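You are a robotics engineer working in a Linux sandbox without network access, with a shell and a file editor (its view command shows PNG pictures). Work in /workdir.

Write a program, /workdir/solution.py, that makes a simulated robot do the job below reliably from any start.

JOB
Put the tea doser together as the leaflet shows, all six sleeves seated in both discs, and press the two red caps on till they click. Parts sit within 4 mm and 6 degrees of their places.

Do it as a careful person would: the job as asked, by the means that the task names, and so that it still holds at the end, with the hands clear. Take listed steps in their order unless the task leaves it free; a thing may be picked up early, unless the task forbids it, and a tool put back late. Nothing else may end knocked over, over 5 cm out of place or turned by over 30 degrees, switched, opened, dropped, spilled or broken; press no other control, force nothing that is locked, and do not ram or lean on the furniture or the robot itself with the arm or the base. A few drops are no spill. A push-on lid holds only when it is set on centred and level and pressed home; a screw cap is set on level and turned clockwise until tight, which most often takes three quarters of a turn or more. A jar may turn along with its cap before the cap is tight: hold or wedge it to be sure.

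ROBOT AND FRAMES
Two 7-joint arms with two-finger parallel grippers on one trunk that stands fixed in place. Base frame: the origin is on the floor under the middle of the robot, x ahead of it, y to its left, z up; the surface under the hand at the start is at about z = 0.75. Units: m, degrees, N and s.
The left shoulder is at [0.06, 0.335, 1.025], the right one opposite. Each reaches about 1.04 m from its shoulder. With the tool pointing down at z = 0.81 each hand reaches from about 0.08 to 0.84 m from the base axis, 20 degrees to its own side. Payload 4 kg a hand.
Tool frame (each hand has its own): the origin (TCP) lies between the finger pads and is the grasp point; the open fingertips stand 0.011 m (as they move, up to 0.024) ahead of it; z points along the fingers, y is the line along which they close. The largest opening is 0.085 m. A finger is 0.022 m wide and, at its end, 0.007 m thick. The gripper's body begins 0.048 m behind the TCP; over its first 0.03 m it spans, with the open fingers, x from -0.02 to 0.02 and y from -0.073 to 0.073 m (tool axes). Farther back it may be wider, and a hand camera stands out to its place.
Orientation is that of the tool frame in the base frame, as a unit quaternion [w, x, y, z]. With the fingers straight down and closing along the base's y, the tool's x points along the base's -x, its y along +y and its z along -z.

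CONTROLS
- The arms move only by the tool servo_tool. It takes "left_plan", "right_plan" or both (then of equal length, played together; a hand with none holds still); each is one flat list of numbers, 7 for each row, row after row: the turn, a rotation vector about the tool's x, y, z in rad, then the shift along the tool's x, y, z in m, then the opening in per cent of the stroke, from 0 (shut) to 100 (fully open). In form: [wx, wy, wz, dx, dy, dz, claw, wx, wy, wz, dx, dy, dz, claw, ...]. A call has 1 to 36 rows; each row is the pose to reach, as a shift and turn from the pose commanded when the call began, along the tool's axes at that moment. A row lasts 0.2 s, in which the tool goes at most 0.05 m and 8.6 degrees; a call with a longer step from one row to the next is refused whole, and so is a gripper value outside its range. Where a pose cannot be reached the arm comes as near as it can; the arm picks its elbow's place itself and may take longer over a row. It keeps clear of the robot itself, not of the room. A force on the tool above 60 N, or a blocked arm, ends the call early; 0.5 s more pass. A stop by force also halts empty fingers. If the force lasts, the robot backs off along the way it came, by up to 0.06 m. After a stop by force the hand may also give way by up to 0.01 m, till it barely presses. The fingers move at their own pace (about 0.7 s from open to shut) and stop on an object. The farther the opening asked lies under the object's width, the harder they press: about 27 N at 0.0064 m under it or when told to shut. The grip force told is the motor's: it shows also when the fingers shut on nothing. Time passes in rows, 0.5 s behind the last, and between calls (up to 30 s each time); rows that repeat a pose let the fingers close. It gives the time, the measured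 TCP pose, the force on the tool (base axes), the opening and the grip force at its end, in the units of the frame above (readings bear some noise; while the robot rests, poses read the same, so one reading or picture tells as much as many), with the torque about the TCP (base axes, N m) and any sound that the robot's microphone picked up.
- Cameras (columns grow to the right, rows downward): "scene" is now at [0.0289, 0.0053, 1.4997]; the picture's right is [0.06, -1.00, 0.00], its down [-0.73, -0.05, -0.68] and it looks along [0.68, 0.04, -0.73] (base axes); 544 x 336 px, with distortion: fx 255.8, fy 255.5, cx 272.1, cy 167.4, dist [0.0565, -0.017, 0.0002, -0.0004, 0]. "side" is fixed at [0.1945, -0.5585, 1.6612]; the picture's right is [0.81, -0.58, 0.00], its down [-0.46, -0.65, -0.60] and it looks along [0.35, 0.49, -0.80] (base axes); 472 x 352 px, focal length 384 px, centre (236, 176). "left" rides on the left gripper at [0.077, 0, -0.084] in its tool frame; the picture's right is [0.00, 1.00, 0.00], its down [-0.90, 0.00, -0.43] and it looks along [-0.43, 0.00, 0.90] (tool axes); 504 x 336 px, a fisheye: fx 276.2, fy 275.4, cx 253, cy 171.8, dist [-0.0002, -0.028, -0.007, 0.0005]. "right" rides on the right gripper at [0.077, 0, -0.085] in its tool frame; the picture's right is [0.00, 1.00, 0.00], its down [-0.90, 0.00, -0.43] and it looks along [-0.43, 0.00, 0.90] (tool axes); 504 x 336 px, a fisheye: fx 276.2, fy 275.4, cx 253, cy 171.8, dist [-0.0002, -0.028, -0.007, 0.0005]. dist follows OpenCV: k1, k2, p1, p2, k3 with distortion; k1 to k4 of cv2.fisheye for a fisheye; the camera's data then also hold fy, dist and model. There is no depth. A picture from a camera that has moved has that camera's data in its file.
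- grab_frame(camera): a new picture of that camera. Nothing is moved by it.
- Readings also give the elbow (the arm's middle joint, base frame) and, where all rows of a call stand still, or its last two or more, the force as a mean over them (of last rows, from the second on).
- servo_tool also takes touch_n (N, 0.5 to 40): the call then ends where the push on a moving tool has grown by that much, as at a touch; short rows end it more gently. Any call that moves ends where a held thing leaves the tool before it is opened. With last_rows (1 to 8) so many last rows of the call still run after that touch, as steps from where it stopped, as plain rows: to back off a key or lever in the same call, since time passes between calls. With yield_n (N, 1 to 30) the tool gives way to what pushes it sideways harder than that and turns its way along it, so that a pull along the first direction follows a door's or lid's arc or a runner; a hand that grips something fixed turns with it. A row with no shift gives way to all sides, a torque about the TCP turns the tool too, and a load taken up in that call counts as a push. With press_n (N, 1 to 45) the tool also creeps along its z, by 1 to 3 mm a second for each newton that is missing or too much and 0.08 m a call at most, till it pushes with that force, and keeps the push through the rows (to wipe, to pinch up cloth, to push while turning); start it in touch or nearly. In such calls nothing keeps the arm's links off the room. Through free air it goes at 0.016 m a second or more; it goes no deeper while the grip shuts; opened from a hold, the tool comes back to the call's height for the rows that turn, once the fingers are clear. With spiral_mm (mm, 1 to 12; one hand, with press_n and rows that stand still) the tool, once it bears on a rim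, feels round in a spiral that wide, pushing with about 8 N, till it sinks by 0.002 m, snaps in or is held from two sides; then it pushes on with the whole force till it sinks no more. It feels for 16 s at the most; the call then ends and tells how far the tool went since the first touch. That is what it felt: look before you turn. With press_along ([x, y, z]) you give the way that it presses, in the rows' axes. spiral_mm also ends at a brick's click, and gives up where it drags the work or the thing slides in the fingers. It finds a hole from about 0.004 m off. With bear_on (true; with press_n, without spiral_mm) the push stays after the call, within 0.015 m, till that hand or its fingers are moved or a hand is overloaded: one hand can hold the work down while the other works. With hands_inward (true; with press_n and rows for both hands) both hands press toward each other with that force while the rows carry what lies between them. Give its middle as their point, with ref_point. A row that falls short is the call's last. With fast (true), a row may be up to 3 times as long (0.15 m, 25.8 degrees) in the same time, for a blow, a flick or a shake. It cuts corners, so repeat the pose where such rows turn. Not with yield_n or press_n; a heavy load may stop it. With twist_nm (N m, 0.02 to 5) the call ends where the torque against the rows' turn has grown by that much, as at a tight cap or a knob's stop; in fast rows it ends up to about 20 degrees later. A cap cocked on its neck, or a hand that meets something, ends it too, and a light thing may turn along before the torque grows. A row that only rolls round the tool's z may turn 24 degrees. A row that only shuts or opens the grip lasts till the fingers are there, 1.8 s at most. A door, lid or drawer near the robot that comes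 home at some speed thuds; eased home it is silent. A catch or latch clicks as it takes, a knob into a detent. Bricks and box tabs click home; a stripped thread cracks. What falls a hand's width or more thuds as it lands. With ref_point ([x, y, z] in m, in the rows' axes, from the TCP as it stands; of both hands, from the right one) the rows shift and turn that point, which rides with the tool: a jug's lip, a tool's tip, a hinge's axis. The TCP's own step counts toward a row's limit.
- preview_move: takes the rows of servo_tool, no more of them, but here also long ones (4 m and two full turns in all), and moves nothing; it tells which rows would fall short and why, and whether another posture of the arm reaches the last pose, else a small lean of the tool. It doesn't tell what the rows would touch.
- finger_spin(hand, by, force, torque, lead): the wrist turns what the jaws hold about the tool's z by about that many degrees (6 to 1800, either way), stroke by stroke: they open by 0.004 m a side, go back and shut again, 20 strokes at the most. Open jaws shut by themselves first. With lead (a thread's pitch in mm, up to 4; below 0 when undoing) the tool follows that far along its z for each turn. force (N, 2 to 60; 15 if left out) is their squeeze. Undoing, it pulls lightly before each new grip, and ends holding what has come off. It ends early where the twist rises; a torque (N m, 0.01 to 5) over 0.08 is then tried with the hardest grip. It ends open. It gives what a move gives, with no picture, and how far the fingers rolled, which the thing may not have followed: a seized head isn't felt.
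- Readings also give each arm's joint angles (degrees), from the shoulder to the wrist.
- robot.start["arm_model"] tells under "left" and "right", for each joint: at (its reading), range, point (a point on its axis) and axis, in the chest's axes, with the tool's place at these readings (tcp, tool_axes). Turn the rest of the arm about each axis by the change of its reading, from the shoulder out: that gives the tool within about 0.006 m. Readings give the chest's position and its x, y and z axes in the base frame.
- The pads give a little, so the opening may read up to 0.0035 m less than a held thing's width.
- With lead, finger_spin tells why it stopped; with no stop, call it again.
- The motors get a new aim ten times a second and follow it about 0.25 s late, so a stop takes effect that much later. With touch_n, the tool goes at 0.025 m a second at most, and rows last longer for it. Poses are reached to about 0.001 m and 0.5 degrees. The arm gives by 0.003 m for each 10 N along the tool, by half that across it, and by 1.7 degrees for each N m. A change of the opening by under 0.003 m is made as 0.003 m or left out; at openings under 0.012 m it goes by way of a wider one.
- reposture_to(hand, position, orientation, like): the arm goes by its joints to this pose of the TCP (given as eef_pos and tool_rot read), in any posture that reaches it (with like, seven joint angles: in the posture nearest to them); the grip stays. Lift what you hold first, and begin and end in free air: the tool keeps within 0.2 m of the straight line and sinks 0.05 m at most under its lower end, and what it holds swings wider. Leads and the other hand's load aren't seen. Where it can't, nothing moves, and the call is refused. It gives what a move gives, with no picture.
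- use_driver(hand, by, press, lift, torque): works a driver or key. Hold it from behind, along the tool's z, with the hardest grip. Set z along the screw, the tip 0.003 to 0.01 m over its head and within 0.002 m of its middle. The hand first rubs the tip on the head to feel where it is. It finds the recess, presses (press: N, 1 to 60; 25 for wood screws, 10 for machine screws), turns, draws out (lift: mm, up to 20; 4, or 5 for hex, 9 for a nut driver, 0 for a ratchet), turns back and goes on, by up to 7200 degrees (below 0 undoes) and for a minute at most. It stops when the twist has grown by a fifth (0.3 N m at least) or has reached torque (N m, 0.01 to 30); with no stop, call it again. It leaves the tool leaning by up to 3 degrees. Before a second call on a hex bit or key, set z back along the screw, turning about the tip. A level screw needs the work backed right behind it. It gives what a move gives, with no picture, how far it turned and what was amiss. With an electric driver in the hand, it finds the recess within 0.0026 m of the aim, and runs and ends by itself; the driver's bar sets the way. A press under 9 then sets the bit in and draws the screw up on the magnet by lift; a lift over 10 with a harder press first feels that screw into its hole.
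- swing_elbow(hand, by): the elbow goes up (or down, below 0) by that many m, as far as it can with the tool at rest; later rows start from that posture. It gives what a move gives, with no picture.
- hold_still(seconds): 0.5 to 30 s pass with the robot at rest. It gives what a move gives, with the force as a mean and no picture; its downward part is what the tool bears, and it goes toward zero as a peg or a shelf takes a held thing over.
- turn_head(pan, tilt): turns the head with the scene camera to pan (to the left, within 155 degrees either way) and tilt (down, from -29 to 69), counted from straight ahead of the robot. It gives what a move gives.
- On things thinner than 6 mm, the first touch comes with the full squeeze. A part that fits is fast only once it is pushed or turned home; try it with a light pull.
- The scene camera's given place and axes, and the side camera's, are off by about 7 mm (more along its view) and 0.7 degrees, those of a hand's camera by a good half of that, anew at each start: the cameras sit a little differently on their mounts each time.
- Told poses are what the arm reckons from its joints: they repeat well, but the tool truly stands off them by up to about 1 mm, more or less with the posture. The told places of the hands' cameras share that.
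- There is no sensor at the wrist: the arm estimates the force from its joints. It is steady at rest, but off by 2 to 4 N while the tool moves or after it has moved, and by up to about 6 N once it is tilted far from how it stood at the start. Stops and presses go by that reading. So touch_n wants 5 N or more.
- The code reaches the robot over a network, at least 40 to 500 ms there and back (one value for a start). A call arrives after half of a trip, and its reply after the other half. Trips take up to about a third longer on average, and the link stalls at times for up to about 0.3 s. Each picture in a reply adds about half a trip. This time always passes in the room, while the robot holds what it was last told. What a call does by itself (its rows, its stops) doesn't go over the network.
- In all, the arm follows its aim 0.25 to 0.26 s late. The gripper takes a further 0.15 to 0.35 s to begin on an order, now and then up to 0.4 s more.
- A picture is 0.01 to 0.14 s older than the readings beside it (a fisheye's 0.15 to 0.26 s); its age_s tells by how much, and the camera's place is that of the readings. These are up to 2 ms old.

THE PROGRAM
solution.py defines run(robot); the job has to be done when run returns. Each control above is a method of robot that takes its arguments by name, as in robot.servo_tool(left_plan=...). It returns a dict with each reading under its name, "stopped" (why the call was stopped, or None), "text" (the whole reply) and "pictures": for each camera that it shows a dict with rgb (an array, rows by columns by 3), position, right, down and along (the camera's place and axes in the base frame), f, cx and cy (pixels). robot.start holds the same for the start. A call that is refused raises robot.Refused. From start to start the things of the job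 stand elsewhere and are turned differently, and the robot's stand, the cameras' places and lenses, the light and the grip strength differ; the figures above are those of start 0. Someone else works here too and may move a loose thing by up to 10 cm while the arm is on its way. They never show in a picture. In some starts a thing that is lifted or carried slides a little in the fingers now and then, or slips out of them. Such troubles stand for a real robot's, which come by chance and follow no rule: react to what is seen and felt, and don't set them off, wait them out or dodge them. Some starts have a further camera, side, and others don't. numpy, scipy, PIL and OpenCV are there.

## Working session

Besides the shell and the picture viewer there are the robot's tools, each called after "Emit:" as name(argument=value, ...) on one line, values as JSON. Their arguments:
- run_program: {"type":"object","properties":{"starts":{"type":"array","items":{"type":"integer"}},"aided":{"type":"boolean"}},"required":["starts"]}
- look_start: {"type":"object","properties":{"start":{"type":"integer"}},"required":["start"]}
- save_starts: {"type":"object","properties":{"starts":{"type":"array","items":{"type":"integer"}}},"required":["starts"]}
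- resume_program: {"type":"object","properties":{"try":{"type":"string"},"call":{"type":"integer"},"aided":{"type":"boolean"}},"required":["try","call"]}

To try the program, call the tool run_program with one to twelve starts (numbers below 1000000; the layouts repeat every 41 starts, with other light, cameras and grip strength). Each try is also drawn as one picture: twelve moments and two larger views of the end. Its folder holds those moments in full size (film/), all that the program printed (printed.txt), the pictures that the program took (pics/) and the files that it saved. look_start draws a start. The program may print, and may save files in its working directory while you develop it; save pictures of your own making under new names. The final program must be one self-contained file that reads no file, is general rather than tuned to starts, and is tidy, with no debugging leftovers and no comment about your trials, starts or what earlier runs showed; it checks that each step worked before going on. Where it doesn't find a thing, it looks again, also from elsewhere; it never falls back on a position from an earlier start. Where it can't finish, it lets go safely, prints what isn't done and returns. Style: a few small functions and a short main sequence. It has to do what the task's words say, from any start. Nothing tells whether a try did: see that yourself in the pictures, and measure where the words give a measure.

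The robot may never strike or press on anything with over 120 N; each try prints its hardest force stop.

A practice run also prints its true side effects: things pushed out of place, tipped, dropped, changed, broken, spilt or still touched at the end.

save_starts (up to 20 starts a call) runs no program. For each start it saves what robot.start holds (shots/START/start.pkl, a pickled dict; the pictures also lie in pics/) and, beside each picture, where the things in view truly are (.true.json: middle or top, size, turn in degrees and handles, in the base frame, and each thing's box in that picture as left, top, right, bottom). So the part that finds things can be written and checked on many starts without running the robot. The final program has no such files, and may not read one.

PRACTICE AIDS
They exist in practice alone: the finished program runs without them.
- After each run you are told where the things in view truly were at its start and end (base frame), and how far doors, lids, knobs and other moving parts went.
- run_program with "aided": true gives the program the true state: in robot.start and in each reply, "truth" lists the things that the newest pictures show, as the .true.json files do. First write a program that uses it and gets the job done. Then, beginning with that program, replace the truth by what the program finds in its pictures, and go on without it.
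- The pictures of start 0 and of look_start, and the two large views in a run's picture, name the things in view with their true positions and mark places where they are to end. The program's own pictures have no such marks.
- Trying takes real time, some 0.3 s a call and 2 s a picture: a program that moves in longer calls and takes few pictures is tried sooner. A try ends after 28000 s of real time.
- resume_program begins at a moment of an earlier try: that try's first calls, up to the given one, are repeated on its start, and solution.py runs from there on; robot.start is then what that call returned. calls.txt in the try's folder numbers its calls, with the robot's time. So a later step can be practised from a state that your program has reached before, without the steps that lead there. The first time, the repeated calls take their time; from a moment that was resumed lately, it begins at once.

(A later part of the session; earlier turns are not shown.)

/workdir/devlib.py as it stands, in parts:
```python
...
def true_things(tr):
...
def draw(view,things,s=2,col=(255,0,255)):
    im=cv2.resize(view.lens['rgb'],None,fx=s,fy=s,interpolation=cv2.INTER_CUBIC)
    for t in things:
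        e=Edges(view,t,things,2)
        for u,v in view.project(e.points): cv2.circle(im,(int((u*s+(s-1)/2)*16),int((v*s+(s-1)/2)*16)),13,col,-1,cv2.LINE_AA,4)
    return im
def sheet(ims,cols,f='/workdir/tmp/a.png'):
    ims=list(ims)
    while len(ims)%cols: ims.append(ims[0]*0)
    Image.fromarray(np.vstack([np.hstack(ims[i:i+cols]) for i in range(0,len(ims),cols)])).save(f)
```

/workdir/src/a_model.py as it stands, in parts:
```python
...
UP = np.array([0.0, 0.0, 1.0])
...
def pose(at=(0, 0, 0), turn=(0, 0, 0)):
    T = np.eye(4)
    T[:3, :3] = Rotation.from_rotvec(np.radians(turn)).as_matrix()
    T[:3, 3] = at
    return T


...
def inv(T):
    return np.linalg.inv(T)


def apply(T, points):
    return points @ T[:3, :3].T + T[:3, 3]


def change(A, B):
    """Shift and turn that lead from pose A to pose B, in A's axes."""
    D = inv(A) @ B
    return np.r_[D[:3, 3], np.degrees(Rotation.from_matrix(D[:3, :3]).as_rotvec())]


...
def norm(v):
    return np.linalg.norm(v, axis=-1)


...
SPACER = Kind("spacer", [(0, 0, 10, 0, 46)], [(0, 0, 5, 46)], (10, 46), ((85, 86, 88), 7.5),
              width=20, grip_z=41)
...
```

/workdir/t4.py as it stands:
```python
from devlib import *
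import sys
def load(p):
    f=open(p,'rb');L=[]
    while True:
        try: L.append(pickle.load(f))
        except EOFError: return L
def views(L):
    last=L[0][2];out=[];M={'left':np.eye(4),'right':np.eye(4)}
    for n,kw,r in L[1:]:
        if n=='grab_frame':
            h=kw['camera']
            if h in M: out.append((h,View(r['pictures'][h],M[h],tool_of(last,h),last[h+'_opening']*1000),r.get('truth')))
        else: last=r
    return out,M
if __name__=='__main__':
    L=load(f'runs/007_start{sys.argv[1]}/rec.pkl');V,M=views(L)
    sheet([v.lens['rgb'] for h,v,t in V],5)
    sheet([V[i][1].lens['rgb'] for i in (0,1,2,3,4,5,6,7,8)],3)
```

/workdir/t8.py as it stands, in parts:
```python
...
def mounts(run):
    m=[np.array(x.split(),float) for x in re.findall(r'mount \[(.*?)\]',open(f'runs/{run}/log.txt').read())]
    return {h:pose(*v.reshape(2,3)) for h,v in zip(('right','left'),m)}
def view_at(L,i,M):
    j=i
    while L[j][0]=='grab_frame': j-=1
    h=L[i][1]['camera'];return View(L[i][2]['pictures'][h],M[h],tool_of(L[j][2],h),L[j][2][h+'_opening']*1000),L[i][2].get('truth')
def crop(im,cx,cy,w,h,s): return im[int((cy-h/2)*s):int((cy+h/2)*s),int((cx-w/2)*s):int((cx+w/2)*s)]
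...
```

Emit:
run_program(starts=[0,1,3,4,5,6,7,8], aided=true)

```text
start 0: the program ran to its end; ended at 697 s after 332 calls; force stops 0; side effects: none; picture: runs/020_start0/film.png
truly, at the start (base frame, m): doser stand middle [0.656, 0.027, 0.844], turned 11.0 degrees; cup disc middle [0.615, 0.24, 0.769], turned -79.0 degrees; cover disc middle [0.626, 0.394, 0.768], turned -79.0 degrees; dosing sleeve middle [0.526, 0.447, 0.774], turned -94.0 degrees; dosing sleeve middle [0.522, 0.398, 0.774], turned -94.0 degrees; dosing sleeve middle [0.519, 0.349, 0.774], turned -94.0 degrees; dosing sleeve middle [0.515, 0.3, 0.774], turned -94.0 degrees; dosing sleeve middle [0.512, 0.251, 0.774], turned -94.0 degrees; dosing sleeve middle [0.509, 0.202, 0.774], turned -94.0 degrees; spacer middle [0.566, -0.284, 0.777], turned -93.0 degrees; hopper bridge middle [0.57, -0.191, 0.77], turned -93.0 degrees; hopper middle [0.681, -0.174, 0.803], turned -93.0 degrees; hopper lid middle [0.676, -0.284, 0.768], turned -93.0 degrees; catch beaker middle [0.671, -0.381, 0.778], turned -93.0 degrees; retaining cap middle [0.563, -0.334, 0.762], turned -93.0 degrees; retaining cap middle [0.561, -0.384, 0.762], turned -93.0 degrees
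truly, at the end (base frame, m): doser stand middle [0.656, 0.027, 0.844], turned 11.0 degrees; cup disc middle [0.641, 0.024, 0.859], turned -107.0 degrees; cover disc middle [0.641, 0.025, 0.896], turned -108.0 degrees; dosing sleeve middle [0.683, 0.034, 0.868], turned -119.0 degrees; dosing sleeve middle [0.669, -0.006, 0.868], turned -136.0 degrees; dosing sleeve middle [0.653, 0.065, 0.868], turned 145.0 degrees; dosing sleeve middle [0.628, -0.016, 0.868], turned -87.0 degrees; dosing sleeve middle [0.612, 0.056, 0.868], turned -155.0 degrees; dosing sleeve middle [0.6, 0.015, 0.868], turned -37.0 degrees; spacer middle [0.558, 0.008, 0.894], turned -82.0 degrees; hopper bridge middle [0.6, 0.017, 0.921], turned -168.0 degrees; hopper middle [0.6, 0.017, 0.942], turned -76.0 degrees; hopper lid middle [0.599, 0.017, 0.998], turned -66.0 degrees; catch beaker middle [0.74, 0.044, 0.786], turned -66.0 degrees; retaining cap middle [0.558, 0.008, 0.934], turned -63.0 degrees; retaining cap middle [0.641, 0.024, 0.934], turned -60.0 degrees
sleeve the sleeve is not between the fingers
left to do: []

start 1: the program ran to its end; ended at 750 s after 384 calls; force stops 0; side effects: none; picture: runs/020_start1/film.png
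truly, at the start (base frame, m): doser stand middle [0.601, 0.131, 0.844], turned -162.0 degrees; cup disc middle [0.629, 0.323, 0.769], turned -75.0 degrees; cover disc middle [0.629, 0.477, 0.768], turned -75.0 degrees; dosing sleeve middle [0.525, 0.522, 0.774], turned -90.0 degrees; dosing sleeve middle [0.525, 0.473, 0.774], turned -90.0 degrees; dosing sleeve middle [0.525, 0.424, 0.774], turned -90.0 degrees; dosing sleeve middle [0.525, 0.375, 0.774], turned -90.0 degrees; dosing sleeve middle [0.525, 0.326, 0.774], turned -90.0 degrees; dosing sleeve middle [0.525, 0.277, 0.774], turned -90.0 degrees; spacer middle [0.521, -0.227, 0.777], turned -96.0 degrees; hopper bridge middle [0.53, -0.134, 0.77], turned -96.0 degrees; hopper middle [0.642, -0.122, 0.803], turned -96.0 degrees; hopper lid middle [0.631, -0.231, 0.768], turned -96.0 degrees; catch beaker middle [0.622, -0.329, 0.778], turned -96.0 degrees; retaining cap middle [0.516, -0.276, 0.762], turned -96.0 degrees; retaining cap middle [0.511, -0.326, 0.762], turned -96.0 degrees
truly, at the end (base frame, m): doser stand middle [0.601, 0.131, 0.844], turned -162.0 degrees; cup disc middle [0.617, 0.136, 0.859], turned -102.0 degrees; cover disc middle [0.616, 0.135, 0.896], turned -102.0 degrees; dosing sleeve middle [0.576, 0.122, 0.868], turned -114.0 degrees; dosing sleeve middle [0.585, 0.164, 0.868], turned -150.0 degrees; dosing sleeve middle [0.608, 0.094, 0.868], turned -131.0 degrees; dosing sleeve middle [0.624, 0.177, 0.868], turned 149.0 degrees; dosing sleeve middle [0.648, 0.108, 0.868], turned -125.0 degrees; dosing sleeve middle [0.657, 0.15, 0.868], turned -84.0 degrees; spacer middle [0.696, 0.161, 0.894], turned -20.0 degrees; hopper bridge middle [0.656, 0.148, 0.921], turned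 -162.0 degrees; hopper middle [0.656, 0.147, 0.942], turned -78.0 degrees; hopper lid middle [0.656, 0.148, 0.998], turned -68.0 degrees; catch beaker middle [0.521, 0.105, 0.786], turned -73.0 degrees; retaining cap middle [0.696, 0.162, 0.934], turned -8.0 degrees; retaining cap middle [0.616, 0.136, 0.934], turned -1.0 degrees
beaker the beaker is not where it was
spacer the spacer does not go into its place
left to do: []

start 3: the program ran to its end; ended at 634 s after 326 calls; force stops 0; side effects: none; picture: runs/020_start3/film.png
truly, at the start (base frame, m): doser stand middle [0.69, 0.0, 0.844], turned -91.0 degrees; cup disc middle [0.679, 0.223, 0.769], turned -75.0 degrees; cover disc middle [0.679, 0.377, 0.768], turned -75.0 degrees; dosing sleeve middle [0.575, 0.422, 0.774], turned -90.0 degrees; dosing sleeve middle [0.575, 0.373, 0.774], turned -90.0 degrees; dosing sleeve middle [0.575, 0.324, 0.774], turned -90.0 degrees; dosing sleeve middle [0.575, 0.275, 0.774], turned -90.0 degrees; dosing sleeve middle [0.575, 0.226, 0.774], turned -90.0 degrees; dosing sleeve middle [0.575, 0.177, 0.774], turned -90.0 degrees; spacer middle [0.604, -0.363, 0.777], turned -90.0 degrees; hopper bridge middle [0.603, -0.27, 0.77], turned -90.0 degrees; hopper middle [0.713, -0.246, 0.803], turned -90.0 degrees; hopper lid middle [0.714, -0.356, 0.768], turned -90.0 degrees; catch beaker middle [0.715, -0.454, 0.778], turned -90.0 degrees; retaining cap middle [0.605, -0.413, 0.762], turned -90.0 degrees; retaining cap middle [0.605, -0.463, 0.762], turned -90.0 degrees
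truly, at the end (base frame, m): doser stand middle [0.69, 0.0, 0.844], turned -91.0 degrees; cup disc middle [0.69, 0.016, 0.859], turned -92.0 degrees; cover disc middle [0.69, 0.016, 0.896], turned -91.0 degrees; dosing sleeve middle [0.689, -0.027, 0.868], turned -132.0 degrees; dosing sleeve middle [0.652, -0.004, 0.868], turned -103.0 degrees; dosing sleeve middle [0.725, -0.006, 0.868], turned -131.0 degrees; dosing sleeve middle [0.654, 0.038, 0.868], turned -98.0 degrees; dosing sleeve middle [0.727, 0.035, 0.868], turned -112.0 degrees; dosing sleeve middle [0.691, 0.057, 0.868], turned -118.0 degrees; spacer middle [0.69, 0.1, 0.894], turned -66.0 degrees; hopper bridge middle [0.69, 0.058, 0.921], turned -90.0 degrees; hopper middle [0.689, 0.058, 0.942], turned -71.0 degrees; hopper lid middle [0.69, 0.059, 0.998], turned -55.0 degrees; catch beaker middle [0.689, -0.085, 0.786], turned 0.0 degrees; retaining cap middle [0.691, 0.1, 0.934], turned -35.0 degrees; retaining cap middle [0.69, 0.016, 0.934], turned -41.0 degrees
left to do: []

start 4: the program ran to its end; ended at 653 s after 332 calls; force stops 0; side effects: none; picture: runs/020_start4/film.png
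truly, at the start (base frame, m): doser stand middle [0.691, -0.073, 0.844], turned -5.0 degrees; cup disc middle [0.67, 0.141, 0.769], turned -74.0 degrees; cover disc middle [0.666, 0.295, 0.768], turned -74.0 degrees; dosing sleeve middle [0.561, 0.338, 0.774], turned -89.0 degrees; dosing sleeve middle [0.562, 0.289, 0.774], turned -89.0 degrees; dosing sleeve middle [0.563, 0.24, 0.774], turned -89.0 degrees; dosing sleeve middle [0.565, 0.191, 0.774], turned -89.0 degrees; dosing sleeve middle [0.566, 0.142, 0.774], turned -89.0 degrees; dosing sleeve middle [0.567, 0.093, 0.774], turned -89.0 degrees; spacer middle [0.596, -0.419, 0.777], turned -94.0 degrees; hopper bridge middle [0.603, -0.326, 0.77], turned -94.0 degrees; hopper middle [0.715, -0.312, 0.803], turned -94.0 degrees; hopper lid middle [0.707, -0.421, 0.768], turned -94.0 degrees; catch beaker middle [0.699, -0.519, 0.778], turned -94.0 degrees; retaining cap middle [0.593, -0.469, 0.762], turned -94.0 degrees; retaining cap middle [0.589, -0.519, 0.762], turned -94.0 degrees
truly, at the end (base frame, m): doser stand middle [0.691, -0.073, 0.844], turned -5.0 degrees; cup disc middle [0.675, -0.072, 0.859], turned -63.0 degrees; cover disc middle [0.675, -0.072, 0.896], turned -121.0 degrees; dosing sleeve middle [0.717, -0.074, 0.868], turned -133.0 degrees; dosing sleeve middle [0.695, -0.11, 0.868], turned -117.0 degrees; dosing sleeve middle [0.698, -0.037, 0.868], turned -83.0 degrees; dosing sleeve middle [0.652, -0.108, 0.868], turned -52.0 degrees; dosing sleeve middle [0.656, -0.034, 0.868], turned -68.0 degrees; dosing sleeve middle [0.633, -0.07, 0.868], turned -52.0 degrees; spacer middle [0.591, -0.066, 0.894], turned -63.0 degrees; hopper bridge middle [0.634, -0.069, 0.921],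 turned 176.0 degrees; hopper middle [0.634, -0.069, 0.942], turned -70.0 degrees; hopper lid middle [0.634, -0.069, 0.998], turned -59.0 degrees; catch beaker middle [0.776, -0.08, 0.786], turned -84.0 degrees; retaining cap middle [0.591, -0.065, 0.934], turned -42.0 degrees; retaining cap middle [0.675, -0.072, 0.934], turned -78.0 degrees
sleeve there is no way to handle the sleeve
left to do: []

start 5: the program ran to its end; ended at 672 s after 348 calls; force stops 0; side effects: none; picture: runs/020_start5/film.png
truly, at the start (base frame, m): doser stand middle [0.691, -0.056, 0.844], turned -156.0 degrees; cup disc middle [0.728, 0.154, 0.769], turned -71.0 degrees; cover disc middle [0.718, 0.308, 0.768], turned -71.0 degrees; dosing sleeve middle [0.611, 0.346, 0.774], turned -86.0 degrees; dosing sleeve middle [0.614, 0.297, 0.774], turned -86.0 degrees; dosing sleeve middle [0.617, 0.249, 0.774], turned -86.0 degrees; dosing sleeve middle [0.621, 0.2, 0.774], turned -86.0 degrees; dosing sleeve middle [0.624, 0.151, 0.774], turned -86.0 degrees; dosing sleeve middle [0.627, 0.102, 0.774], turned -86.0 degrees; spacer middle [0.664, -0.384, 0.777], turned -90.0 degrees; hopper bridge middle [0.665, -0.291, 0.77], turned -90.0 degrees; hopper middle [0.775, -0.269, 0.803], turned -90.0 degrees; hopper lid middle [0.774, -0.379, 0.768], turned -90.0 degrees; catch beaker middle [0.773, -0.477, 0.778], turned -90.0 degrees; retaining cap middle [0.664, -0.434, 0.762], turned -90.0 degrees; retaining cap middle [0.663, -0.484, 0.762], turned -90.0 degrees
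truly, at the end (base frame, m): doser stand middle [0.65, -0.036, 0.844], turned -152.0 degrees; cup disc middle [0.664, -0.029, 0.859], turned -94.0 degrees; cover disc middle [0.664, -0.028, 0.896], turned -93.0 degrees; dosing sleeve middle [0.625, -0.046, 0.868], turned -89.0 degrees; dosing sleeve middle [0.629, -0.004, 0.868], turned -95.0 degrees; dosing sleeve middle [0.66, -0.071, 0.868], turned -80.0 degrees; dosing sleeve middle [0.667, 0.014, 0.868], turned -96.0 degrees; dosing sleeve middle [0.698, -0.052, 0.868], turned -67.0 degrees; dosing sleeve middle [0.702, -0.01, 0.868], turned -161.0 degrees; spacer middle [0.738, 0.011, 0.894], turned -52.0 degrees; hopper bridge middle [0.701, -0.008, 0.921], turned -152.0 degrees; hopper middle [0.701, -0.008, 0.942], turned -68.0 degrees; hopper lid middle [0.701, -0.008, 0.998], turned -57.0 degrees; catch beaker middle [0.576, -0.076, 0.786], turned -52.0 degrees; retaining cap middle [0.738, 0.011, 0.934], turned -56.0 degrees; retaining cap middle [0.664, -0.029, 0.934], turned -48.0 degrees
cover disc the cover disc is not where it was
left to do: []

start 6: the program ran to its end; ended at 584 s after 317 calls; force stops 0; side effects: none; picture: runs/020_start6/film.png
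truly, at the start (base frame, m): doser stand middle [0.734, -0.09, 0.844], turned 176.0 degrees; cup disc middle [0.67, 0.108, 0.769], turned -74.0 degrees; cover disc middle [0.667, 0.262, 0.768], turned -74.0 degrees; dosing sleeve middle [0.562, 0.306, 0.774], turned -89.0 degrees; dosing sleeve middle [0.563, 0.257, 0.774], turned -89.0 degrees; dosing sleeve middle [0.564, 0.208, 0.774], turned -89.0 degrees; dosing sleeve middle [0.565, 0.159, 0.774], turned -89.0 degrees; dosing sleeve middle [0.566, 0.11, 0.774], turned -89.0 degrees; dosing sleeve middle [0.567, 0.061, 0.774], turned -89.0 degrees; spacer middle [0.583, -0.392, 0.777], turned -96.0 degrees; hopper bridge middle [0.593, -0.3, 0.77], turned -96.0 degrees; hopper middle [0.705, -0.289, 0.803], turned -96.0 degrees; hopper lid middle [0.693, -0.399, 0.768], turned -96.0 degrees; catch beaker middle [0.682, -0.496, 0.778], turned -96.0 degrees; retaining cap middle [0.578, -0.442, 0.762], turned -96.0 degrees; retaining cap middle [0.572, -0.492, 0.762], turned -96.0 degrees
truly, at the end (base frame, m): doser stand middle [0.692, -0.092, 0.844], turned 177.0 degrees; cup disc middle [0.708, -0.093, 0.859], turned -63.0 degrees; cover disc middle [0.708, -0.093, 0.896], turned -123.0 degrees; dosing sleeve middle [0.666, -0.091, 0.868], turned -91.0 degrees; dosing sleeve middle [0.689, -0.055, 0.868], turned -128.0 degrees; dosing sleeve middle [0.686, -0.128, 0.868], turned -47.0 degrees; dosing sleeve middle [0.731, -0.057, 0.868], turned -147.0 degrees; dosing sleeve middle [0.728, -0.13, 0.868], turned -82.0 degrees; dosing sleeve middle [0.75, -0.095, 0.868], turned 173.0 degrees; spacer middle [0.791, -0.098, 0.894], turned -47.0 degrees; hopper bridge middle [0.75, -0.095, 0.921], turned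 176.0 degrees; hopper middle [0.75, -0.095, 0.942], turned -80.0 degrees; hopper lid middle [0.75, -0.095, 0.998], turned -70.0 degrees; catch beaker middle [0.607, -0.087, 0.786], turned -74.0 degrees; retaining cap middle [0.792, -0.098, 0.934], turned -41.0 degrees; retaining cap middle [0.708, -0.093, 0.934], turned -69.0 degrees
left to do: []

start 7: the program ran to its end; ended at 649 s after 331 calls; force stops 0; side effects: none; picture: runs/020_start7/film.png
truly, at the start (base frame, m): doser stand middle [0.688, -0.011, 0.844], turned -173.0 degrees; cup disc middle [0.714, 0.208, 0.769], turned -73.0 degrees; cover disc middle [0.708, 0.362, 0.768], turned -73.0 degrees; dosing sleeve middle [0.602, 0.403, 0.774], turned -88.0 degrees; dosing sleeve middle [0.604, 0.354, 0.774], turned -88.0 degrees; dosing sleeve middle [0.606, 0.305, 0.774], turned -88.0 degrees; dosing sleeve middle [0.608, 0.256, 0.774], turned -88.0 degrees; dosing sleeve middle [0.61, 0.208, 0.774], turned -88.0 degrees; dosing sleeve middle [0.612, 0.159, 0.774], turned -88.0 degrees; spacer middle [0.63, -0.307, 0.777], turned -98.0 degrees; hopper bridge middle [0.643, -0.214, 0.77], turned -98.0 degrees; hopper middle [0.755, -0.206, 0.803], turned -98.0 degrees; hopper lid middle [0.74, -0.315, 0.768], turned -98.0 degrees; catch beaker middle [0.727, -0.412, 0.778], turned -98.0 degrees; retaining cap middle [0.624, -0.356, 0.762], turned -98.0 degrees; retaining cap middle [0.617, -0.406, 0.762], turned -98.0 degrees
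truly, at the end (base frame, m): doser stand middle [0.688, -0.011, 0.844], turned -173.0 degrees; cup disc middle [0.704, -0.009, 0.859], turned -112.0 degrees; cover disc middle [0.704, -0.008, 0.896], turned -113.0 degrees; dosing sleeve middle [0.662, -0.015, 0.868], turned -110.0 degrees; dosing sleeve middle [0.678, 0.024, 0.868], turned -116.0 degrees; dosing sleeve middle [0.688, -0.048, 0.868], turned -97.0 degrees; dosing sleeve middle [0.719, 0.03, 0.868], turned -155.0 degrees; dosing sleeve middle [0.73, -0.043, 0.868], turned -79.0 degrees; dosing sleeve middle [0.746, -0.004, 0.868], turned 174.0 degrees; spacer middle [0.788, 0.002, 0.894], turned -65.0 degrees; hopper bridge middle [0.746, -0.003, 0.921], turned -173.0 degrees; hopper middle [0.746, -0.004, 0.942], turned -81.0 degrees; hopper lid middle [0.746, -0.003, 0.998], turned -73.0 degrees; catch beaker middle [0.605, -0.022, 0.786], turned -76.0 degrees; retaining cap middle [0.788, 0.002, 0.934], turned -56.0 degrees; retaining cap middle [0.704, -0.009, 0.934], turned -71.0 degrees
lid the right arm was held up: stopped in row 5 (right hand): the held thing left the tool; the commanded pose is now the measured one
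left to do: []

start 8: the program ran to its end; ended at 606 s after 310 calls; force stops 0; side effects: none; picture: runs/020_start8/film.png
truly, at the start (base frame, m): doser stand middle [0.61, -0.054, 0.844], turned -92.0 degrees; cup disc middle [0.624, 0.208, 0.769], turned -78.0 degrees; cover disc middle [0.631, 0.361, 0.768], turned -78.0 degrees; dosing sleeve middle [0.529, 0.412, 0.774], turned -93.0 degrees; dosing sleeve middle [0.527, 0.363, 0.774], turned -93.0 degrees; dosing sleeve middle [0.525, 0.314, 0.774], turned -93.0 degrees; dosing sleeve middle [0.522, 0.265, 0.774], turned -93.0 degrees; dosing sleeve middle [0.52, 0.216, 0.774], turned -93.0 degrees; dosing sleeve middle [0.518, 0.167, 0.774], turned -93.0 degrees; spacer middle [0.528, -0.368, 0.777], turned -89.0 degrees; hopper bridge middle [0.527, -0.275, 0.77], turned -89.0 degrees; hopper middle [0.637, -0.251, 0.803], turned -89.0 degrees; hopper lid middle [0.638, -0.361, 0.768], turned -89.0 degrees; catch beaker middle [0.64, -0.459, 0.778], turned -89.0 degrees; retaining cap middle [0.529, -0.418, 0.762], turned -89.0 degrees; retaining cap middle [0.53, -0.468, 0.762], turned -89.0 degrees
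truly, at the end (base frame, m): doser stand middle [0.61, -0.054, 0.844], turned -92.0 degrees; cup disc middle [0.611, -0.039, 0.859], turned -93.0 degrees; cover disc middle [0.611, -0.038, 0.896], turned -91.0 degrees; dosing sleeve middle [0.609, -0.081, 0.868], turned -175.0 degrees; dosing sleeve middle [0.573, -0.058, 0.868], turned -102.0 degrees; dosing sleeve middle [0.647, -0.061, 0.868], turned -142.0 degrees; dosing sleeve middle [0.575, -0.016, 0.868], turned -102.0 degrees; dosing sleeve middle [0.649, -0.019, 0.868], turned -130.0 degrees; dosing sleeve middle [0.613, 0.003, 0.868], turned -127.0 degrees; spacer middle [0.613, 0.045, 0.894], turned -79.0 degrees; hopper bridge middle [0.613, 0.003, 0.921], turned -91.0 degrees; hopper middle [0.612, 0.003, 0.942], turned -65.0 degrees; hopper lid middle [0.612, 0.003, 0.998], turned -51.0 degrees; catch beaker middle [0.608, -0.139, 0.786], turned -1.0 degrees; retaining cap middle [0.613, 0.046, 0.934], turned -39.0 degrees; retaining cap middle [0.611, -0.038, 0.934], turned -55.0 degrees
left to do: []
```

```bash
cd /workdir; cat > tr.sh <<'EOF'
#!/bin/bash
# tr.sh RUN: steps with troubles or retries
for d in runs/$1*; do echo "== $d"; ./lg $(basename $d) 5000 | grep -E 'TROUBLE|PULL|down [1-9]' | sed -E 's/\| found [^|]*//g; s/\| aligned [^|]*//g; s/\| (held|doser|cup) [^|]*//g' | cut -c1-${2:-420}; done
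EOF
chmod +x tr.sh; ./tr.sh 020
```

```text
== runs/020_start0
TROUBLE the sleeve is not between the fingers |
STEP spacer tilt 25 headings 30 36 | part 0.95 [-0.4 0.7 -0.2 0. 0. 0. ] | gripped 0.61 [-0.2 0.8 -0.1 -0. 0. -0. ] point [0.1 -0.7 12.7] | down 0 [0.2 0.3 62.9 -0.2 0. -0.1] | down 1 [0. 0.1 62.6 0.4 0.1 0.3] | down 2 [1. 0.2 63.6 -0.1 0.1 -0.1] | down 3 [0.8 0.8 62.4 -0.1 -0. -0.2] | down 4 [-1.1 0.1 -1.5 -0.2 -0. 0.2] | SEATED spacer 0.93 [-0.7 0.4 -0.2 -0. 0. -0. ] |
STEP cap tilt 20 headings 0 31 | part 0.98 [-1.2 0.6 -0.2 0. 0. 0. ] | gripped 0.8 [0.2 0.4 -0.1 0. -0. 0. ] point [0.2 -0.4 13. ] | down 0 [-0.2 0.1 7.6 0.1 -0. 0.3] | down 1 [-0.2 0.5 -0.3 -0.1 0.2 -0.3] | SEATED cap 0.93 [-0.2 0.2 -0. -0. 0. -0. ] | press 15 [-4.5 -2.8 14.8] [0.6 0.3 -12.8] False | press 22 [-4.3 -2.8 22.3] [-0.1 -0.2 -14.5] True |
== runs/020_start1
TROUBLE the beaker is not where it was |
STEP sleeve tilt 10 headings 5 12 | part 0.97 [0.3 0.2 -0.3 -0. -0. 0. ] | gripped 0.71 [0.3 0.3 -0.1 -0. 0. -0. ] point [-0.2 -0.2 12. ] | down 0 [-0.2 0.1 3.4 0.1 -0. 0.2] | down 1 [1. 0.1 1.2 -0.3 -0.2 -0.2] | SEATED sleeve 0.85 [-0.4 -0.1 -0.1 -0. 0. -0. ] |
STEP spacer tilt 35 headings -40 38 | part 0.95 [1.7 0.5 -0.1 -0. -0. 0. ] | gripped 0.74 [0.6 0.9 -0.1 0. 0. -0. ] point [-0.2 -0.9 12.3] | down 0 [0.3 -0.9 66. -0.4 -0.3 -0. ] | down 1 [0. -0.4 66. 0.1 0.1 -0.2] | down 2 [2.2 1. 65.9 -0.2 -0.4 0.3] | down 3 [0.6 0.6 66.1 -0.2 0.1 -0.2] | down 4 [-0.2 1.6 66.2 0.4 -0.1 0.2] | down 5 [-1.5 -0.7 66.1 -0.2 -0.1 -0.3] | down 6 [-0.4 -0.3 65.9 0.2 0.2 0.2] | down 7 [0.3 
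TROUBLE the spacer does not go into its place |
== runs/020_start3
STEP beaker tilt 25 headings -10 79 | part 0.87 [-0.6 0.4 -0.2 0. 0.1 0. ] | gripped 0.81 [-0.1 -0.2 -0.2 0. 0.1 -0. ] point [0. -0.2 11. ] | down 0 [0.3 -0.5 3. 0.2 -0.1 0.1] | down 1 [0.4 -0.6 0. -0.4 -0.1 -0.4] | SEATED beaker 0.87 [-0. 0.2 0. -0. 0. 0. ] | mount [-3.22 0.15 2.56 -0.54 0.11 0.2 ] fingers [-1.12 -0.96 0.63] [0.38 0.58 0.25] |
STEP sleeve tilt 15 headings 5 -36 | part 0.88 [-0.1 0.4 -0. 0. -0. -0. ] | gripped 0.73 [0.5 0.6 0.1 -0. 0.1 0. ] point [0.2 -0.1 12.6] | down 0 [0.7 0.5 2.5 -0.1 -0.4 -0.1] | down 1 [-0.3 -0.2 3. -0.1 0.2 0.2] | down 2 [0.7 -0.1 2.8 0.3 0. 0.1] | down 3 [1. 0.4 2.8 -0.2 -0.2 -0.3] | down 4 [-0.7 1.7 2.7 0. -0.1 0.2] | down 5 [-0.7 -0.6 2.7 0.2 0.2 0.1] | down 6 [-0.2 -1.2 2.6 -0.2 -0.1 -0.3] | down 7 [0.4 -0.6 2.4 
== runs/020_start4
TROUBLE there is no way to handle the sleeve |
STEP spacer tilt 25 headings -10 25 | part 0.84 [0.1 0.7 -0.2 0. 0. 0. ] | gripped 0.59 [-0.2 -0.1 0. 0. 0. 0. ] point [-0.4 -0.5 12.8] | down 0 [0.7 0.3 63.7 0. 0. 0.1] | down 1 [1.4 0.3 63.3 0.1 -0.2 -0.4] | down 2 [0.6 1. 61.8 -0.1 -0.1 0.2] | down 3 [-0.3 1.2 -1.7 -0.2 0.1 0.3] | SEATED spacer 0.87 [-1.2 -0.2 -0.2 -0. 0. -0. ] |
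STEP cap tilt 15 headings -15 30 | part 0.93 [-0.3 0.9 -0. 0. 0. 0. ] | gripped 0.69 [-0.1 1.1 0.2 -0. 0. 0. ] point [-0.4 -0.6 11.6] | down 0 [1.2 0.5 9. 0. -0. 0.1] | down 1 [-0.7 -0.2 11.5 -0.2 -0.2 0. ] | down 2 [3. -0.1 9. -0.2 -0.1 0.1] | down 3 [0.5 1.4 -0.1 0.3 -0.4 0.2] | SEATED cap 0.75 [-2.3 0.3 0. -0. -0. 0. ] | press 15 [-2.2 -1.4 11.5] [0.1 -0.2 -12. ] False | press 22 [-2.9 -2.2 19.6] [-0.1 -0.1 -12.2]
== runs/020_start5
PULL [-40 40 0] blocked 38 0 | tilt 25 heading 24 | part 0.83 [0.8 -0.3 -1.4 -0. 0.1 -0. ] | pulled [-30.7 28. 0. ] 5.0 |
PULL [-30 -20 0] blocked 20 16 | tilt 25 heading 29 | part 0.84 [1.3 -0.4 -1.2 -0. 0.1 -0. ] | pulled [-11.5 -7. 0. ] -0.1 |
TROUBLE the cover disc is not where it was |
STEP cap tilt 25 headings -15 29 | part 0.94 [-0.8 1.5 -0. 0. 0. 0. ] | gripped 0.81 [-0.1 1. -0. 0. 0. 0. ] point [-0.8 -0.9 12.4] | down 0 [-0.2 -0.1 8.5 -0.2 -0.1 0.2] | down 1 [-0.1 -0.2 -0.1 -0.3 -0.3 -0.4] | SEATED cap 0.94 [0. 0.2 -0. 0. -0. -0. ] | press 15 [-2.7 -2.8 14.6] [0.6 -0.1 -13.3] False | press 22 [-3.2 -2. 21.2] [0.6 -0.2 -14.4] True |
== runs/020_start6
PULL [-40 0 0] blocked 0 0 | tilt 25 heading 21 | part 0.8 [-0.4 0.1 -1. -0.1 -0.2 0. ] | pulled [-41.5 -2.3 0. ] 0.3 |
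== runs/020_start7
STEP beaker tilt 25 headings -5 17 | part 0.91 [0.3 0.4 -0.1 0. 0.1 0. ] | gripped 0.86 [0. -0.1 0. 0. 0.1 0. ] point [0.3 -0.2 10. ] | down 0 [0.5 0.3 3.1 -0. -0.4 0.3] | down 1 [-0.1 -0.3 0.2 -0. 0.1 -0.4] | SEATED beaker 0.94 [-0.5 0.5 0.1 -0. -0. -0. ] | mount [-4.13 2.16 -2.59 0.07 0.05 0.04] fingers [-0.67 0.32 0.08] [0.18 0.21 0.11] |
STEP cap tilt 35 headings -20 22 | part 1.0 [0.2 0.4 -0. -0. -0. -0. ] | gripped 1.0 [-0.1 -0.3 -0. -0. -0. 0. ] point [-0.4 0.5 12.7] | down 0 [0.2 -0.2 8.7 -0.1 -0.1 0.2] | down 1 [1.1 0.2 0.4 0.3 -0.2 -0. ] | SEATED cap 1.0 [-0.8 -0.3 0.2 -0. 0. -0. ] | press 15 [-2.6 -1.1 13.2] [0.1 0.1 -12.8] False | press 22 [-3.9 -1.3 19.4] [0.3 0.2 -14. ] True |
TROUBLE the right arm was held up: stopped in row 5 (right hand): the held thing left the tool; the commanded pose is now the measured one |
== runs/020_start8
STEP sleeve tilt 10 headings 10 -72 | part 0.96 [-0.5 0.3 -0.4 0. -0. -0. ] | gripped 0.61 [-0. 0.2 0.1 0. 0. -0. ] point [0.6 -0.2 12.5] | down 0 [-0.2 0.3 3.5 -0.1 0. 0.3] | down 1 [0.3 0. 1. 0.2 0.1 -0.4] | SEATED sleeve 0.9 [-0.2 -0.2 0.1 -0. -0. -0. ] |
```

```bash
cd /workdir && grep -h -E '^   press.*True' runs/020*/log.txt | cut -c1-80; echo; for d in runs/020*; do echo $d; grep -E '^STEP|^   held' $d/log.txt | awk '/^STEP/{n=$2;next}{gsub(/[\[\]]/," "); if($2<0.5|| $3*$3+$4*$4+$5*$5>7 || $6*$6+$7*$7+$8*$8>2.5) print "   ",n,$0}'; done
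```

```text
   press 22 [-4.3 -2.8 22.3] [ -0.1  -0.2 -14.5] True
   press 30 [-4.5 -4.3 28.3] [ -1.1  -0.4 -14.3] True
   press 15 [-1.8 -1.6 13. ] [ -0.    0.1 -13.9] True
   press 22 [-5.5 -3.2 24.2] [  0.4  -0.2 -14.3] True
   press 30 [-4.2 -1.5 30.4] [ -0.5   0.1 -14.5] True
   press 30 [-2.7 -1.9 27.4] [ -0.6  -0.2 -13.3] True
   press 22 [-2.5 -2.1 18.6] [ -0.2  -0.1 -12.6] True
   press 30 [-5.7 -3.8 28.1] [ -0.   -0.7 -14.5] True
   press 22 [-3.2 -2.  21.2] [  0.6  -0.2 -14.4] True
   press 15 [-3.9 -1.  14. ] [  0.4   0.1 -14.8] True
   press 22 [-4.2 -2.1 21.3] [  0.1  -0.2 -14.7] True
   press 22 [-3.9 -1.3 19.4] [  0.3   0.2 -14. ] True
   press 30 [-4.1 -2.1 27. ] [ -0.    0.6 -14.2] True
   press 30 [-1.7 -1.9 28.2] [ -0.5   0.1 -14.7] True
   press 22 [-3.  -3.1 24. ] [ -0.6  -0.7 -14.5] True

runs/020_start0
    bridge    held 0.84  -2.3  1.3 -0.3 -0.2 -0.2 -0.2 
runs/020_start1
    spacer    held 0.3   1.9  0.7  0.  -0.1  0.2 -0.  
    spacer    held 0.35   0.3  0.3  0.1 -0.   0.   0.  
    spacer    held 0.3   0.1  0.2  0.1 -0.   0.   0.  
    spacer    held 0.28  -0.4 -0.1  0.2  0.  -0.  -0.  
    spacer    held 0.35  0.1 0.1 0.1 0.  0.  0.  
    spacer    held 0.79  -2.6  2.  -0.2  0.1  0.2 -0.  
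    bridge    held 0.75   1.9 -2.1 -0.1  0.2 -0.1  0.  
    cap    held 0.98  -2.8  1.8 -0.5 -0.   0.   0.  
    cap    held 0.95  -2.9  2.5 -0.9  0.3 -0.  -0.  
runs/020_start3
runs/020_start4
    bridge    held 0.8   1.1  2.8 -0.   0.   0.4  0.3 
    cap    held 0.31   1.1 -0.8  0.   0.1  0.   0.  
    cap    held 0.47  -0.  -0.5 -0.  -0.  -0.   0.  
runs/020_start5
runs/020_start6
runs/020_start7
runs/020_start8
```

```bash
cd /workdir && cat t8.py; cat devlib.py | head -60; awk '/^STEP spacer/{f++} f==1' runs/020_start1/log.txt | cut -c1-170 | head -24
```

```text
from t4 import *
import re
def mounts(run):
    m=[np.array(x.split(),float) for x in re.findall(r'mount \[(.*?)\]',open(f'runs/{run}/log.txt').read())]
    return {h:pose(*v.reshape(2,3)) for h,v in zip(('right','left'),m)}
def view_at(L,i,M):
    j=i
    while L[j][0]=='grab_frame': j-=1
    h=L[i][1]['camera'];return View(L[i][2]['pictures'][h],M[h],tool_of(L[j][2],h),L[j][2][h+'_opening']*1000),L[i][2].get('truth')
def crop(im,cx,cy,w,h,s): return im[int((cy-h/2)*s):int((cy+h/2)*s),int((cx-w/2)*s):int((cx+w/2)*s)]
if __name__=='__main__':
    ims=[]
    for run,i,k in(('008_start3',18,BEAKER),('008_start3',23,BEAKER),('008_start12',23,BEAKER),('008_start12',64,SLEEVE),('008_start12',66,SLEEVE),('008_start12',51,CUP)):
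        L=load(f'runs/{run}/rec.pkl');v,tr=view_at(L,i,mounts(run));TT=true_things(tr)
        t=min((t for t in TT if t.kind is k),key=lambda t:norm(t.pose[:3,3]-v.tool[:3,3]));p0=t.pose
        q=fit([v],[t],spread=np.array([2,2,1.2,1.2,1.2,1.5]));print(q,change(p0,t.pose),yaw_of(v.tool)-yaw_of(p0))
        S=[x for x in TT if x.kind is STAND]
        if S: fit([v],S,[t])
        ims.append(crop(draw(v,[t]+S,3),252,220,168,168,3))
    sheet(ims,3)
import os
os.environ['OMP_NUM_THREADS']='1';os.environ['OPENBLAS_NUM_THREADS']='1'
import glob,pickle,json,time
from PIL import Image
say=print
for f in sorted(glob.glob('/workdir/src/[a-y]_*.py')): exec(compile(open(f).read(),f,'exec'))
np.set_printoptions(precision=2,suppress=True,linewidth=170)
NAMES={'doser stand':STAND,'cup disc':CUP,'cover disc':COVER,'dosing sleeve':SLEEVE,'spacer':SPACER,'hopper bridge':BRIDGE,'hopper':HOPPER,'hopper lid':LID,'catch beaker':BEAKER,'retaining cap':CAP}
def true_things(tr):
    out=[]
    for t in tr:
        k=NAMES.get(t['name'])
        if k is None: continue
        T=spot(t['centre'][0]*1000,t['centre'][1]*1000,t['foot_top_z'][0]*1000,t['yaw'])
        if k is STAND: T=T@spot(-15,0,0)
        out.append(Thing(k,T))
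    return out
def tool_of(r,h):
    q=r[h+'_tool_rot'];T=pose(np.array(r[h+'_eef_pos'])*1000);T[:3,:3]=Rotation.from_quat([*q[1:],q[0]]).as_matrix();return T
def draw(view,things,s=2,col=(255,0,255)):
    im=cv2.resize(view.lens['rgb'],None,fx=s,fy=s,interpolation=cv2.INTER_CUBIC)
    for t in things:
        e=Edges(view,t,things,2)
        for u,v in view.project(e.points): cv2.circle(im,(int((u*s+(s-1)/2)*16),int((v*s+(s-1)/2)*16)),13,col,-1,cv2.LINE_AA,4)
    return im
def sheet(ims,cols,f='/workdir/tmp/a.png'):
    ims=list(ims)
    while len(ims)%cols: ims.append(ims[0]*0)
    Image.fromarray(np.vstack([np.hstack(ims[i:i+cols]) for i in range(0,len(ims),cols)])).save(f)
STEP spacer tilt 35 headings -40 38
      servo right 15 {} at [ 515.7 -223.7  858.9] miss [-0.5  0.1  1.2 -0.1 -0.2 -0.1] F [-1.5  0.9  0.7] open 31.7  t=433.7  
      [pic 209 ]
   part 0.95 [ 1.7  0.5 -0.1 -0.  -0.   0. ]
      servo right 3 {} at [ 517.4 -223.3  844.5] miss [-0.1  0.3  0.8 -0.1 -0.2 -0.1] F [-1.  -0.5  1.6] open 31.7  t=435.2  
      servo right 9 {'touch_n': 10} at [ 517.6 -222.9  804.7] miss [-0.1 -0.2  0.4 -0.  -0.1 -0.1] F [-0.5 -0.7  2.3] open 31.7  t=437.7  
      servo right 4 {} at [ 517.6 -222.9  805. ] miss [ 0.1 -0.2  0.1 -0.  -0.1 -0.1] F [-0.4 -0.7  2.2] open 19.5  t=439.6  
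      [pic 213 ]
      TRUTH spacer (0.521, -0.226, 0.777) -96.0 0 [0.754, 0.8]
   gripped 0.74 [ 0.6  0.9 -0.1  0.   0.  -0. ] point [-0.2 -0.9 12.3]
      servo right 21 {} at [ 659.9  130.4 1012.1] miss [ 0.2  0.7  1.2  0.1 -0.2  0.3] F [-2.  -0.6 -1.5] open 19.5  t=444.8  
      [pic 215 ]
      TRUTH spacer (0.663, 0.133, 0.984) -18.0 0 [0.961, 1.007]
   held 0.3 [ 1.9  0.7  0.  -0.1  0.2 -0. ]
   doser 183 0.79 [ 1.2 -0.4 -0.4  0.1 -0.1 -0.5]
      servo right 4 {} at [690.4 152.6 995.1] miss [-0.6  0.6  0.8  0.3 -0.3 -0.2] F [-1.3  0.6 -0.3] open 19.5  t=446.6  
      [pic 217 ]
      TRUTH spacer (0.694, 0.156, 0.967) -18.0 0 [0.944, 0.99]
   held 0.35 [ 0.3  0.3  0.1 -0.   0.   0. ]
   doser 66 0.66 [ 0.2  0.3  0.5 -0.1  0.1 -0.2]
      servo right 3 {} at [690.6 151.9 990.9] miss [ 0.   0.3  0.2 -0.  -0.3  0. ] F [-1.8  0.5  0.5] open 19.5  t=448.2  
   aligned [-0.3 -0.2 68.8  0.2  0.2 -0.1]
      servo right 36 {'touch_n': 10} at [690.8 152.  988. ] miss [ 49.4   0.1 -70.3  -0.1   0.5  -0.1] F [-3.3  1.9  0.3] open 19.5 TOUCH t=450.2 ["stopped in row 7 (righ
   down 0 [ 0.3 -0.9 66.  -0.4 -0.3 -0. ]
```

```bash
cd /workdir && grep -B14 -A3 '^TROUBLE' runs/020_start0/log.txt | cut -c1-170; echo ======; grep -B12 -A8 '^TROUBLE' runs/020_start7/log.txt | cut -c1-170; echo =====; grep -B3 '^TROUBLE' runs/020_start4/log.txt | cut -c1-170;  grep -E '^STEP sleeve|found|TROUBLE' runs/020_start4/log.txt | cut -c1-250
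```

```text
      servo left 4 {} at [598.2  14.5 899. ] miss [ 0.1  0.  -0.1  0.  -0.  -0. ] F [1.  0.1 0.4] open 31.6  t=191.9  
      servo left 5 {} at [597.7  14.8 996.1] miss [-0.3 -0.3 -0.3  0.  -0.  -0. ] F [ 1.5 -1.2 -1. ] open 31.6  t=193.7  
      [pic 77 ]
      TRUTH cup disc (0.641, 0.024, 0.859) -107.0 0 [0.844, 0.874]
      TRUTH dosing sleeve (0.6, 0.015, 0.868) -38.0 0 [0.848, 0.888]
   SEATED sleeve 0.81 [-0.9 -0.8 -0.1 -0.  -0.   0. ]
      servo left 4 {} at [ 556.2   11.  1011. ] miss [ 0.1 -0.2  0.   0.1 -0.   0.2] F [ 1.6 -1.  -0.9] open 31.6  t=195.8  
STEP sleeve tilt 20 headings -55 -77
      servo left 16 {} at [510.9 254.3 858.7] miss [ 0.1  0.3  0.8  0.   0.2 -0.1] F [2.3 0.9 0.5] open 37.7  t=200.3  
      [pic 80 ]
   part 0.87 [-0.6 -0.2 -0.2 -0.   0.   0. ]
      servo left 3 {} at [510.  254.  843.7] miss [ 0.   0.7  0.8  0.   0.2 -0.1] F [1.9 0.2 0.5] open 37.7  t=202.2  
      servo left 9 {'touch_n': 10} at [510.5 253.9 803.6] miss [ 0.3  0.2  0.8 -0.1  0.1 -0.1] F [ 1.4  1.  -0.3] open 37.7  t=204.8  
      servo left 4 {} at [510.5 254.  803.7] miss [ 0.3  0.1  0.7 -0.1  0.2 -0. ] F [ 1.4  0.9 -0.2] open 18.4  t=206.9  
TROUBLE the sleeve is not between the fingers
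      servo left 17 {} at [ 600.1  209.7 1070.1] miss [ 0.1  0.3 -0.  -0.1  0.1 -0.1] F [ 0.3  1.7 -1.3] open 85.3  t=211.1  
      [pic 85 ]
      TRUTH dosing sleeve (0.551, 0.214, 0.774) -94.0 0 [0.754, 0.794]
======
      servo right 5 {} at [ 669.3  -45.  1066.5] miss [-0.5  1.5 -0.1  0.  -0.  -0.1] F [ 0.7 -1.9  1.6] open 85.2  t=581.8  
STEP lid tilt 30 headings 0 27
      servo right 17 {} at [ 733.6 -314.2  847.3] miss [-0.8 -1.2  1.3  0.3 -0.2 -0.1] F [ 0.6 -0.5  1.3] open 29.5  t=585.9  
      [pic 299 ]
   part 0.7 [ 0.6  0.5 -0.  -0.  -0.  -0. ]
      servo right 3 {} at [ 735.3 -314.7  834.1] miss [ 1.  -0.2  0.3  0.1  0.3  0.3] F [ 0.1 -0.1  1.6] open 29.5  t=587.5  
      servo right 9 {'touch_n': 10} at [ 734.8 -314.5  793.8] miss [ 0.2 -0.3  0.2 -0.1  0.1  0.2] F [ 0.1 -0.6  2.2] open 29.5  t=590.0  
      servo right 4 {} at [ 734.8 -314.5  793.9] miss [ 0.2 -0.3  0.2  0.   0.1  0.3] F [ 0.1 -0.8  2.3] open 17.5  t=592.0  
      [pic 303 ]
      TRUTH hopper lid (0.74, -0.315, 0.768) -97.0 0 [0.754, 0.782]
   gripped 0.71 [ 0.2  0.3 -0.3 -0.  -0.  -0. ] point [-0.5  0.  12.7]
      servo right 19 {} at [ 734.7 -314.8  933.9] miss [-106.9  274.6   77.3  -13.5    0.1   23.2] F [ 2.  -1.   0.9] open 3.6 STOP stopped in row 5 (right hand): the hel
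TROUBLE the right arm was held up: stopped in row 5 (right hand): the held thing left the tool; the commanded pose is now the measured one
      servo right 12 {} at [ 599.8 -209.9 1070.2] miss [-0.1 -0.1 -0.3  0.1  0.1  0.2] F [ 0.  -0.8  1.2] open 84.7  t=597.0  
      [pic 306 ]
      TRUTH hopper lid (0.743, -0.316, 0.768) -101.0 0 [0.754, 0.782]
      servo right 14 {} at [ 670.9 -379.4  991.2] miss [ 0.3 -0.2 -0.   0.1 -0.1  0.2] F [-0.5 -1.1  1.5] open 84.7  t=601.1  
      [pic 308 ]
      servo right 22 {} at [ 717.7 -323.1 1003.7] miss [-0.1 -0.2 -0.8 -0.   0.2  0. ] F [ 0.3 -0.3  2. ] open 84.7  t=606.5  
      [pic 310 ]
      servo right 15 {} at [ 588.5 -316.   990.3] miss [-0.1 -0.3 -0.3 -0.1  0.   0.2] F [1.1 0.4 2.6] open 84.7  t=610.4  
=====
      TRUTH dosing sleeve (0.699, -0.038, 0.868) -84.0 0 [0.848, 0.888]
   SEATED sleeve 0.83 [-0.7  0.1  0.2 -0.   0.  -0. ]
      servo left 4 {} at [ 668.    -1.1 1010.7] miss [ 0.3  0.2  0.5 -0.3  0.1  0.1] F [ 2.2 -1.3  1.3] open 32.0  t=282.9  
TROUBLE there is no way to handle the sleeve
   found [('stan', 678, -73, -4), ('lid', 708, -423, 0), ('hopp', 716, -313, 0), ('beak', 700, -520, 0), ('brid', 605, -328, 86), ('cap', 594, -471, 0), ('cap', 590, -521, 0), ('spac', 598, -420, 0)]
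   found [('stan', 677, -73, -4), ('cove', 667, 294, 46), ('cup ', 671, 140, 46), ('slee', 563, 288, 0), ('slee', 562, 337, 0), ('slee', 566, 191, 0), ('slee', 567, 142, 0), ('slee', 564, 240, 0), ('slee', 568, 93, 0)]
STEP sleeve tilt 10 headings -45 -10
STEP sleeve tilt 20 headings -50 -29
STEP sleeve tilt 30 headings -55 -19
STEP sleeve tilt 30 headings -55 -49
TROUBLE there is no way to handle the sleeve
   found [('stan', 677, -73, -4), ('cove', 667, 295, 46), ('slee', 562, 338, 0), ('slee', 563, 289, 0)]
STEP sleeve tilt 50 headings 55 25
STEP sleeve tilt 50 headings -50 -95
```

```bash
cd /workdir && cat > t13.py <<'EOF'
from t8 import *
import sys
def nearest(TT,k,v): return min((t for t in TT if t.kind is k),key=lambda t:norm(t.pose[:3,3]-v.tool[:3,3]))
if __name__=='__main__':
    run='020_start1';L=load(f'runs/{run}/rec.pkl');M=mounts(run);print({h:change(np.eye(4),m) for h,m in M.items()})
    ims=[]
    for i,k in((209,SPACER),(213,SPACER),(215,SPACER),(217,SPACER)):
        v,tr=view_at(L,i,M);t=nearest(true_things(tr),k,v)
        print(i,'cam in tool',change(np.eye(4),inv(v.tool)@v.told).round(2),v.lens.get('age_s'),'true point',apply(inv(v.tool)@t.pose,UP*k.grip_z))
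        ims.append(crop(draw(v,[t],4),252,215,130,130,4))
    sheet(ims,2)
EOF
python t13.py; grep mount runs/020_start*/log.txt
```

```text
{'right': array([-8.39,  0.97,  2.04,  0.14,  0.  , -0.06]), 'left': array([ -1.89,  -4.24, -10.05,   0.25,  -0.05,  -0.15])}
209 cam in tool [ 78.18   1.47 -83.75 -20.04 -19.9   88.25] 0.225 true point [-31.41  -0.98  55.99]
213 cam in tool [ 78.09   1.05 -83.57 -20.05 -19.93  88.26] 0.245 true point [-1.94  0.18 10.83]
215 cam in tool [ 75.76   1.76 -85.49 -20.1  -19.93  88.32] 0.231 true point [-2.42 -0.09 10.61]
217 cam in tool [ 76.01   1.84 -84.83 -20.09 -19.94  88.3 ] 0.249 true point [-1.69 -0.41 11.11]
runs/020_start0/log.txt:   mount [ 5.09  0.16  2.11 -0.19 -0.07 -0.38] fingers [ 0.82 -1.64  0.96] [0.3  0.75 0.28]
runs/020_start0/log.txt:   mount [-2.99 -0.92  4.15  0.03 -0.02 -0.02] fingers [-0.21 -0.01  0.72] [0.65 0.36 0.05]
runs/020_start1/log.txt:   mount [-8.39  0.97  2.04  0.14  0.   -0.06] fingers [-1.45  0.18  0.52] [0.34 1.29 0.17]
runs/020_start1/log.txt:   mount [ -1.89  -4.24 -10.05   0.25  -0.05  -0.15] fingers [-0.26 -1.62  0.31] [0.74 0.17 0.26]
runs/020_start3/log.txt:   mount [ 0.97  2.18  5.09  0.02 -0.02  0.03] fingers [-1.28  1.5  -0.25] [1.13 0.57 0.4 ]
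runs/020_start3/log.txt:   mount [-3.22  0.15  2.56 -0.54  0.11  0.2 ] fingers [-1.12 -0.96  0.63] [0.38 0.58 0.25]
runs/020_start4/log.txt:   mount [ 1.03  2.3   1.4  -0.19  0.13  0.3 ] fingers [ 1.18  2.36 -1.05] [1.06 0.39 0.27]
runs/020_start4/log.txt:   mount [ 0.3  -2.79 -3.03 -0.58  0.11 -0.02] fingers [-1.6  -0.71  0.92] [0.18 0.6  0.16]
runs/020_start5/log.txt:   mount [ 1.59 -1.03  1.83 -0.23 -0.02  0.14] fingers [-2.03 -0.16 -0.01] [0.49 0.99 0.36]
runs/020_start5/log.txt:   mount [ -2.02   0.24 -10.22  -0.26   0.29   0.02] fingers [-1.72 -0.39 -0.58] [0.46 0.26 0.23]
runs/020_start6/log.txt:   mount [-2.96  0.57  4.11 -0.36 -0.12  0.21] fingers [-1.58 -1.11 -0.48] [0.55 0.74 0.21]
runs/020_start6/log.txt:   mount [ 1.66 -3.59 -1.27 -0.5   0.   -0.03] fingers [-2.12 -2.03  0.49] [0.39 0.21 0.15]
runs/020_start7/log.txt:   mount [ 2.5  -1.86  2.8   0.13 -0.2  -0.25] fingers [ 0.74 -1.38 -0.48] [0.54 0.52 0.25]
runs/020_start7/log.txt:   mount [-4.13  2.16 -2.59  0.07  0.05  0.04] fingers [-0.67  0.32  0.08] [0.18 0.21 0.11]
runs/020_start8/log.txt:   mount [ 0.3  -2.38  3.63 -0.19 -0.23  0.35] fingers [1.75 0.08 1.09] [0.48 0.97 0.26]
runs/020_start8/log.txt:   mount [ 3.57  3.69  4.82 -0.42  0.04 -0.39] fingers [-0.62  0.61  1.35] [0.74 0.18 0.23]
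```

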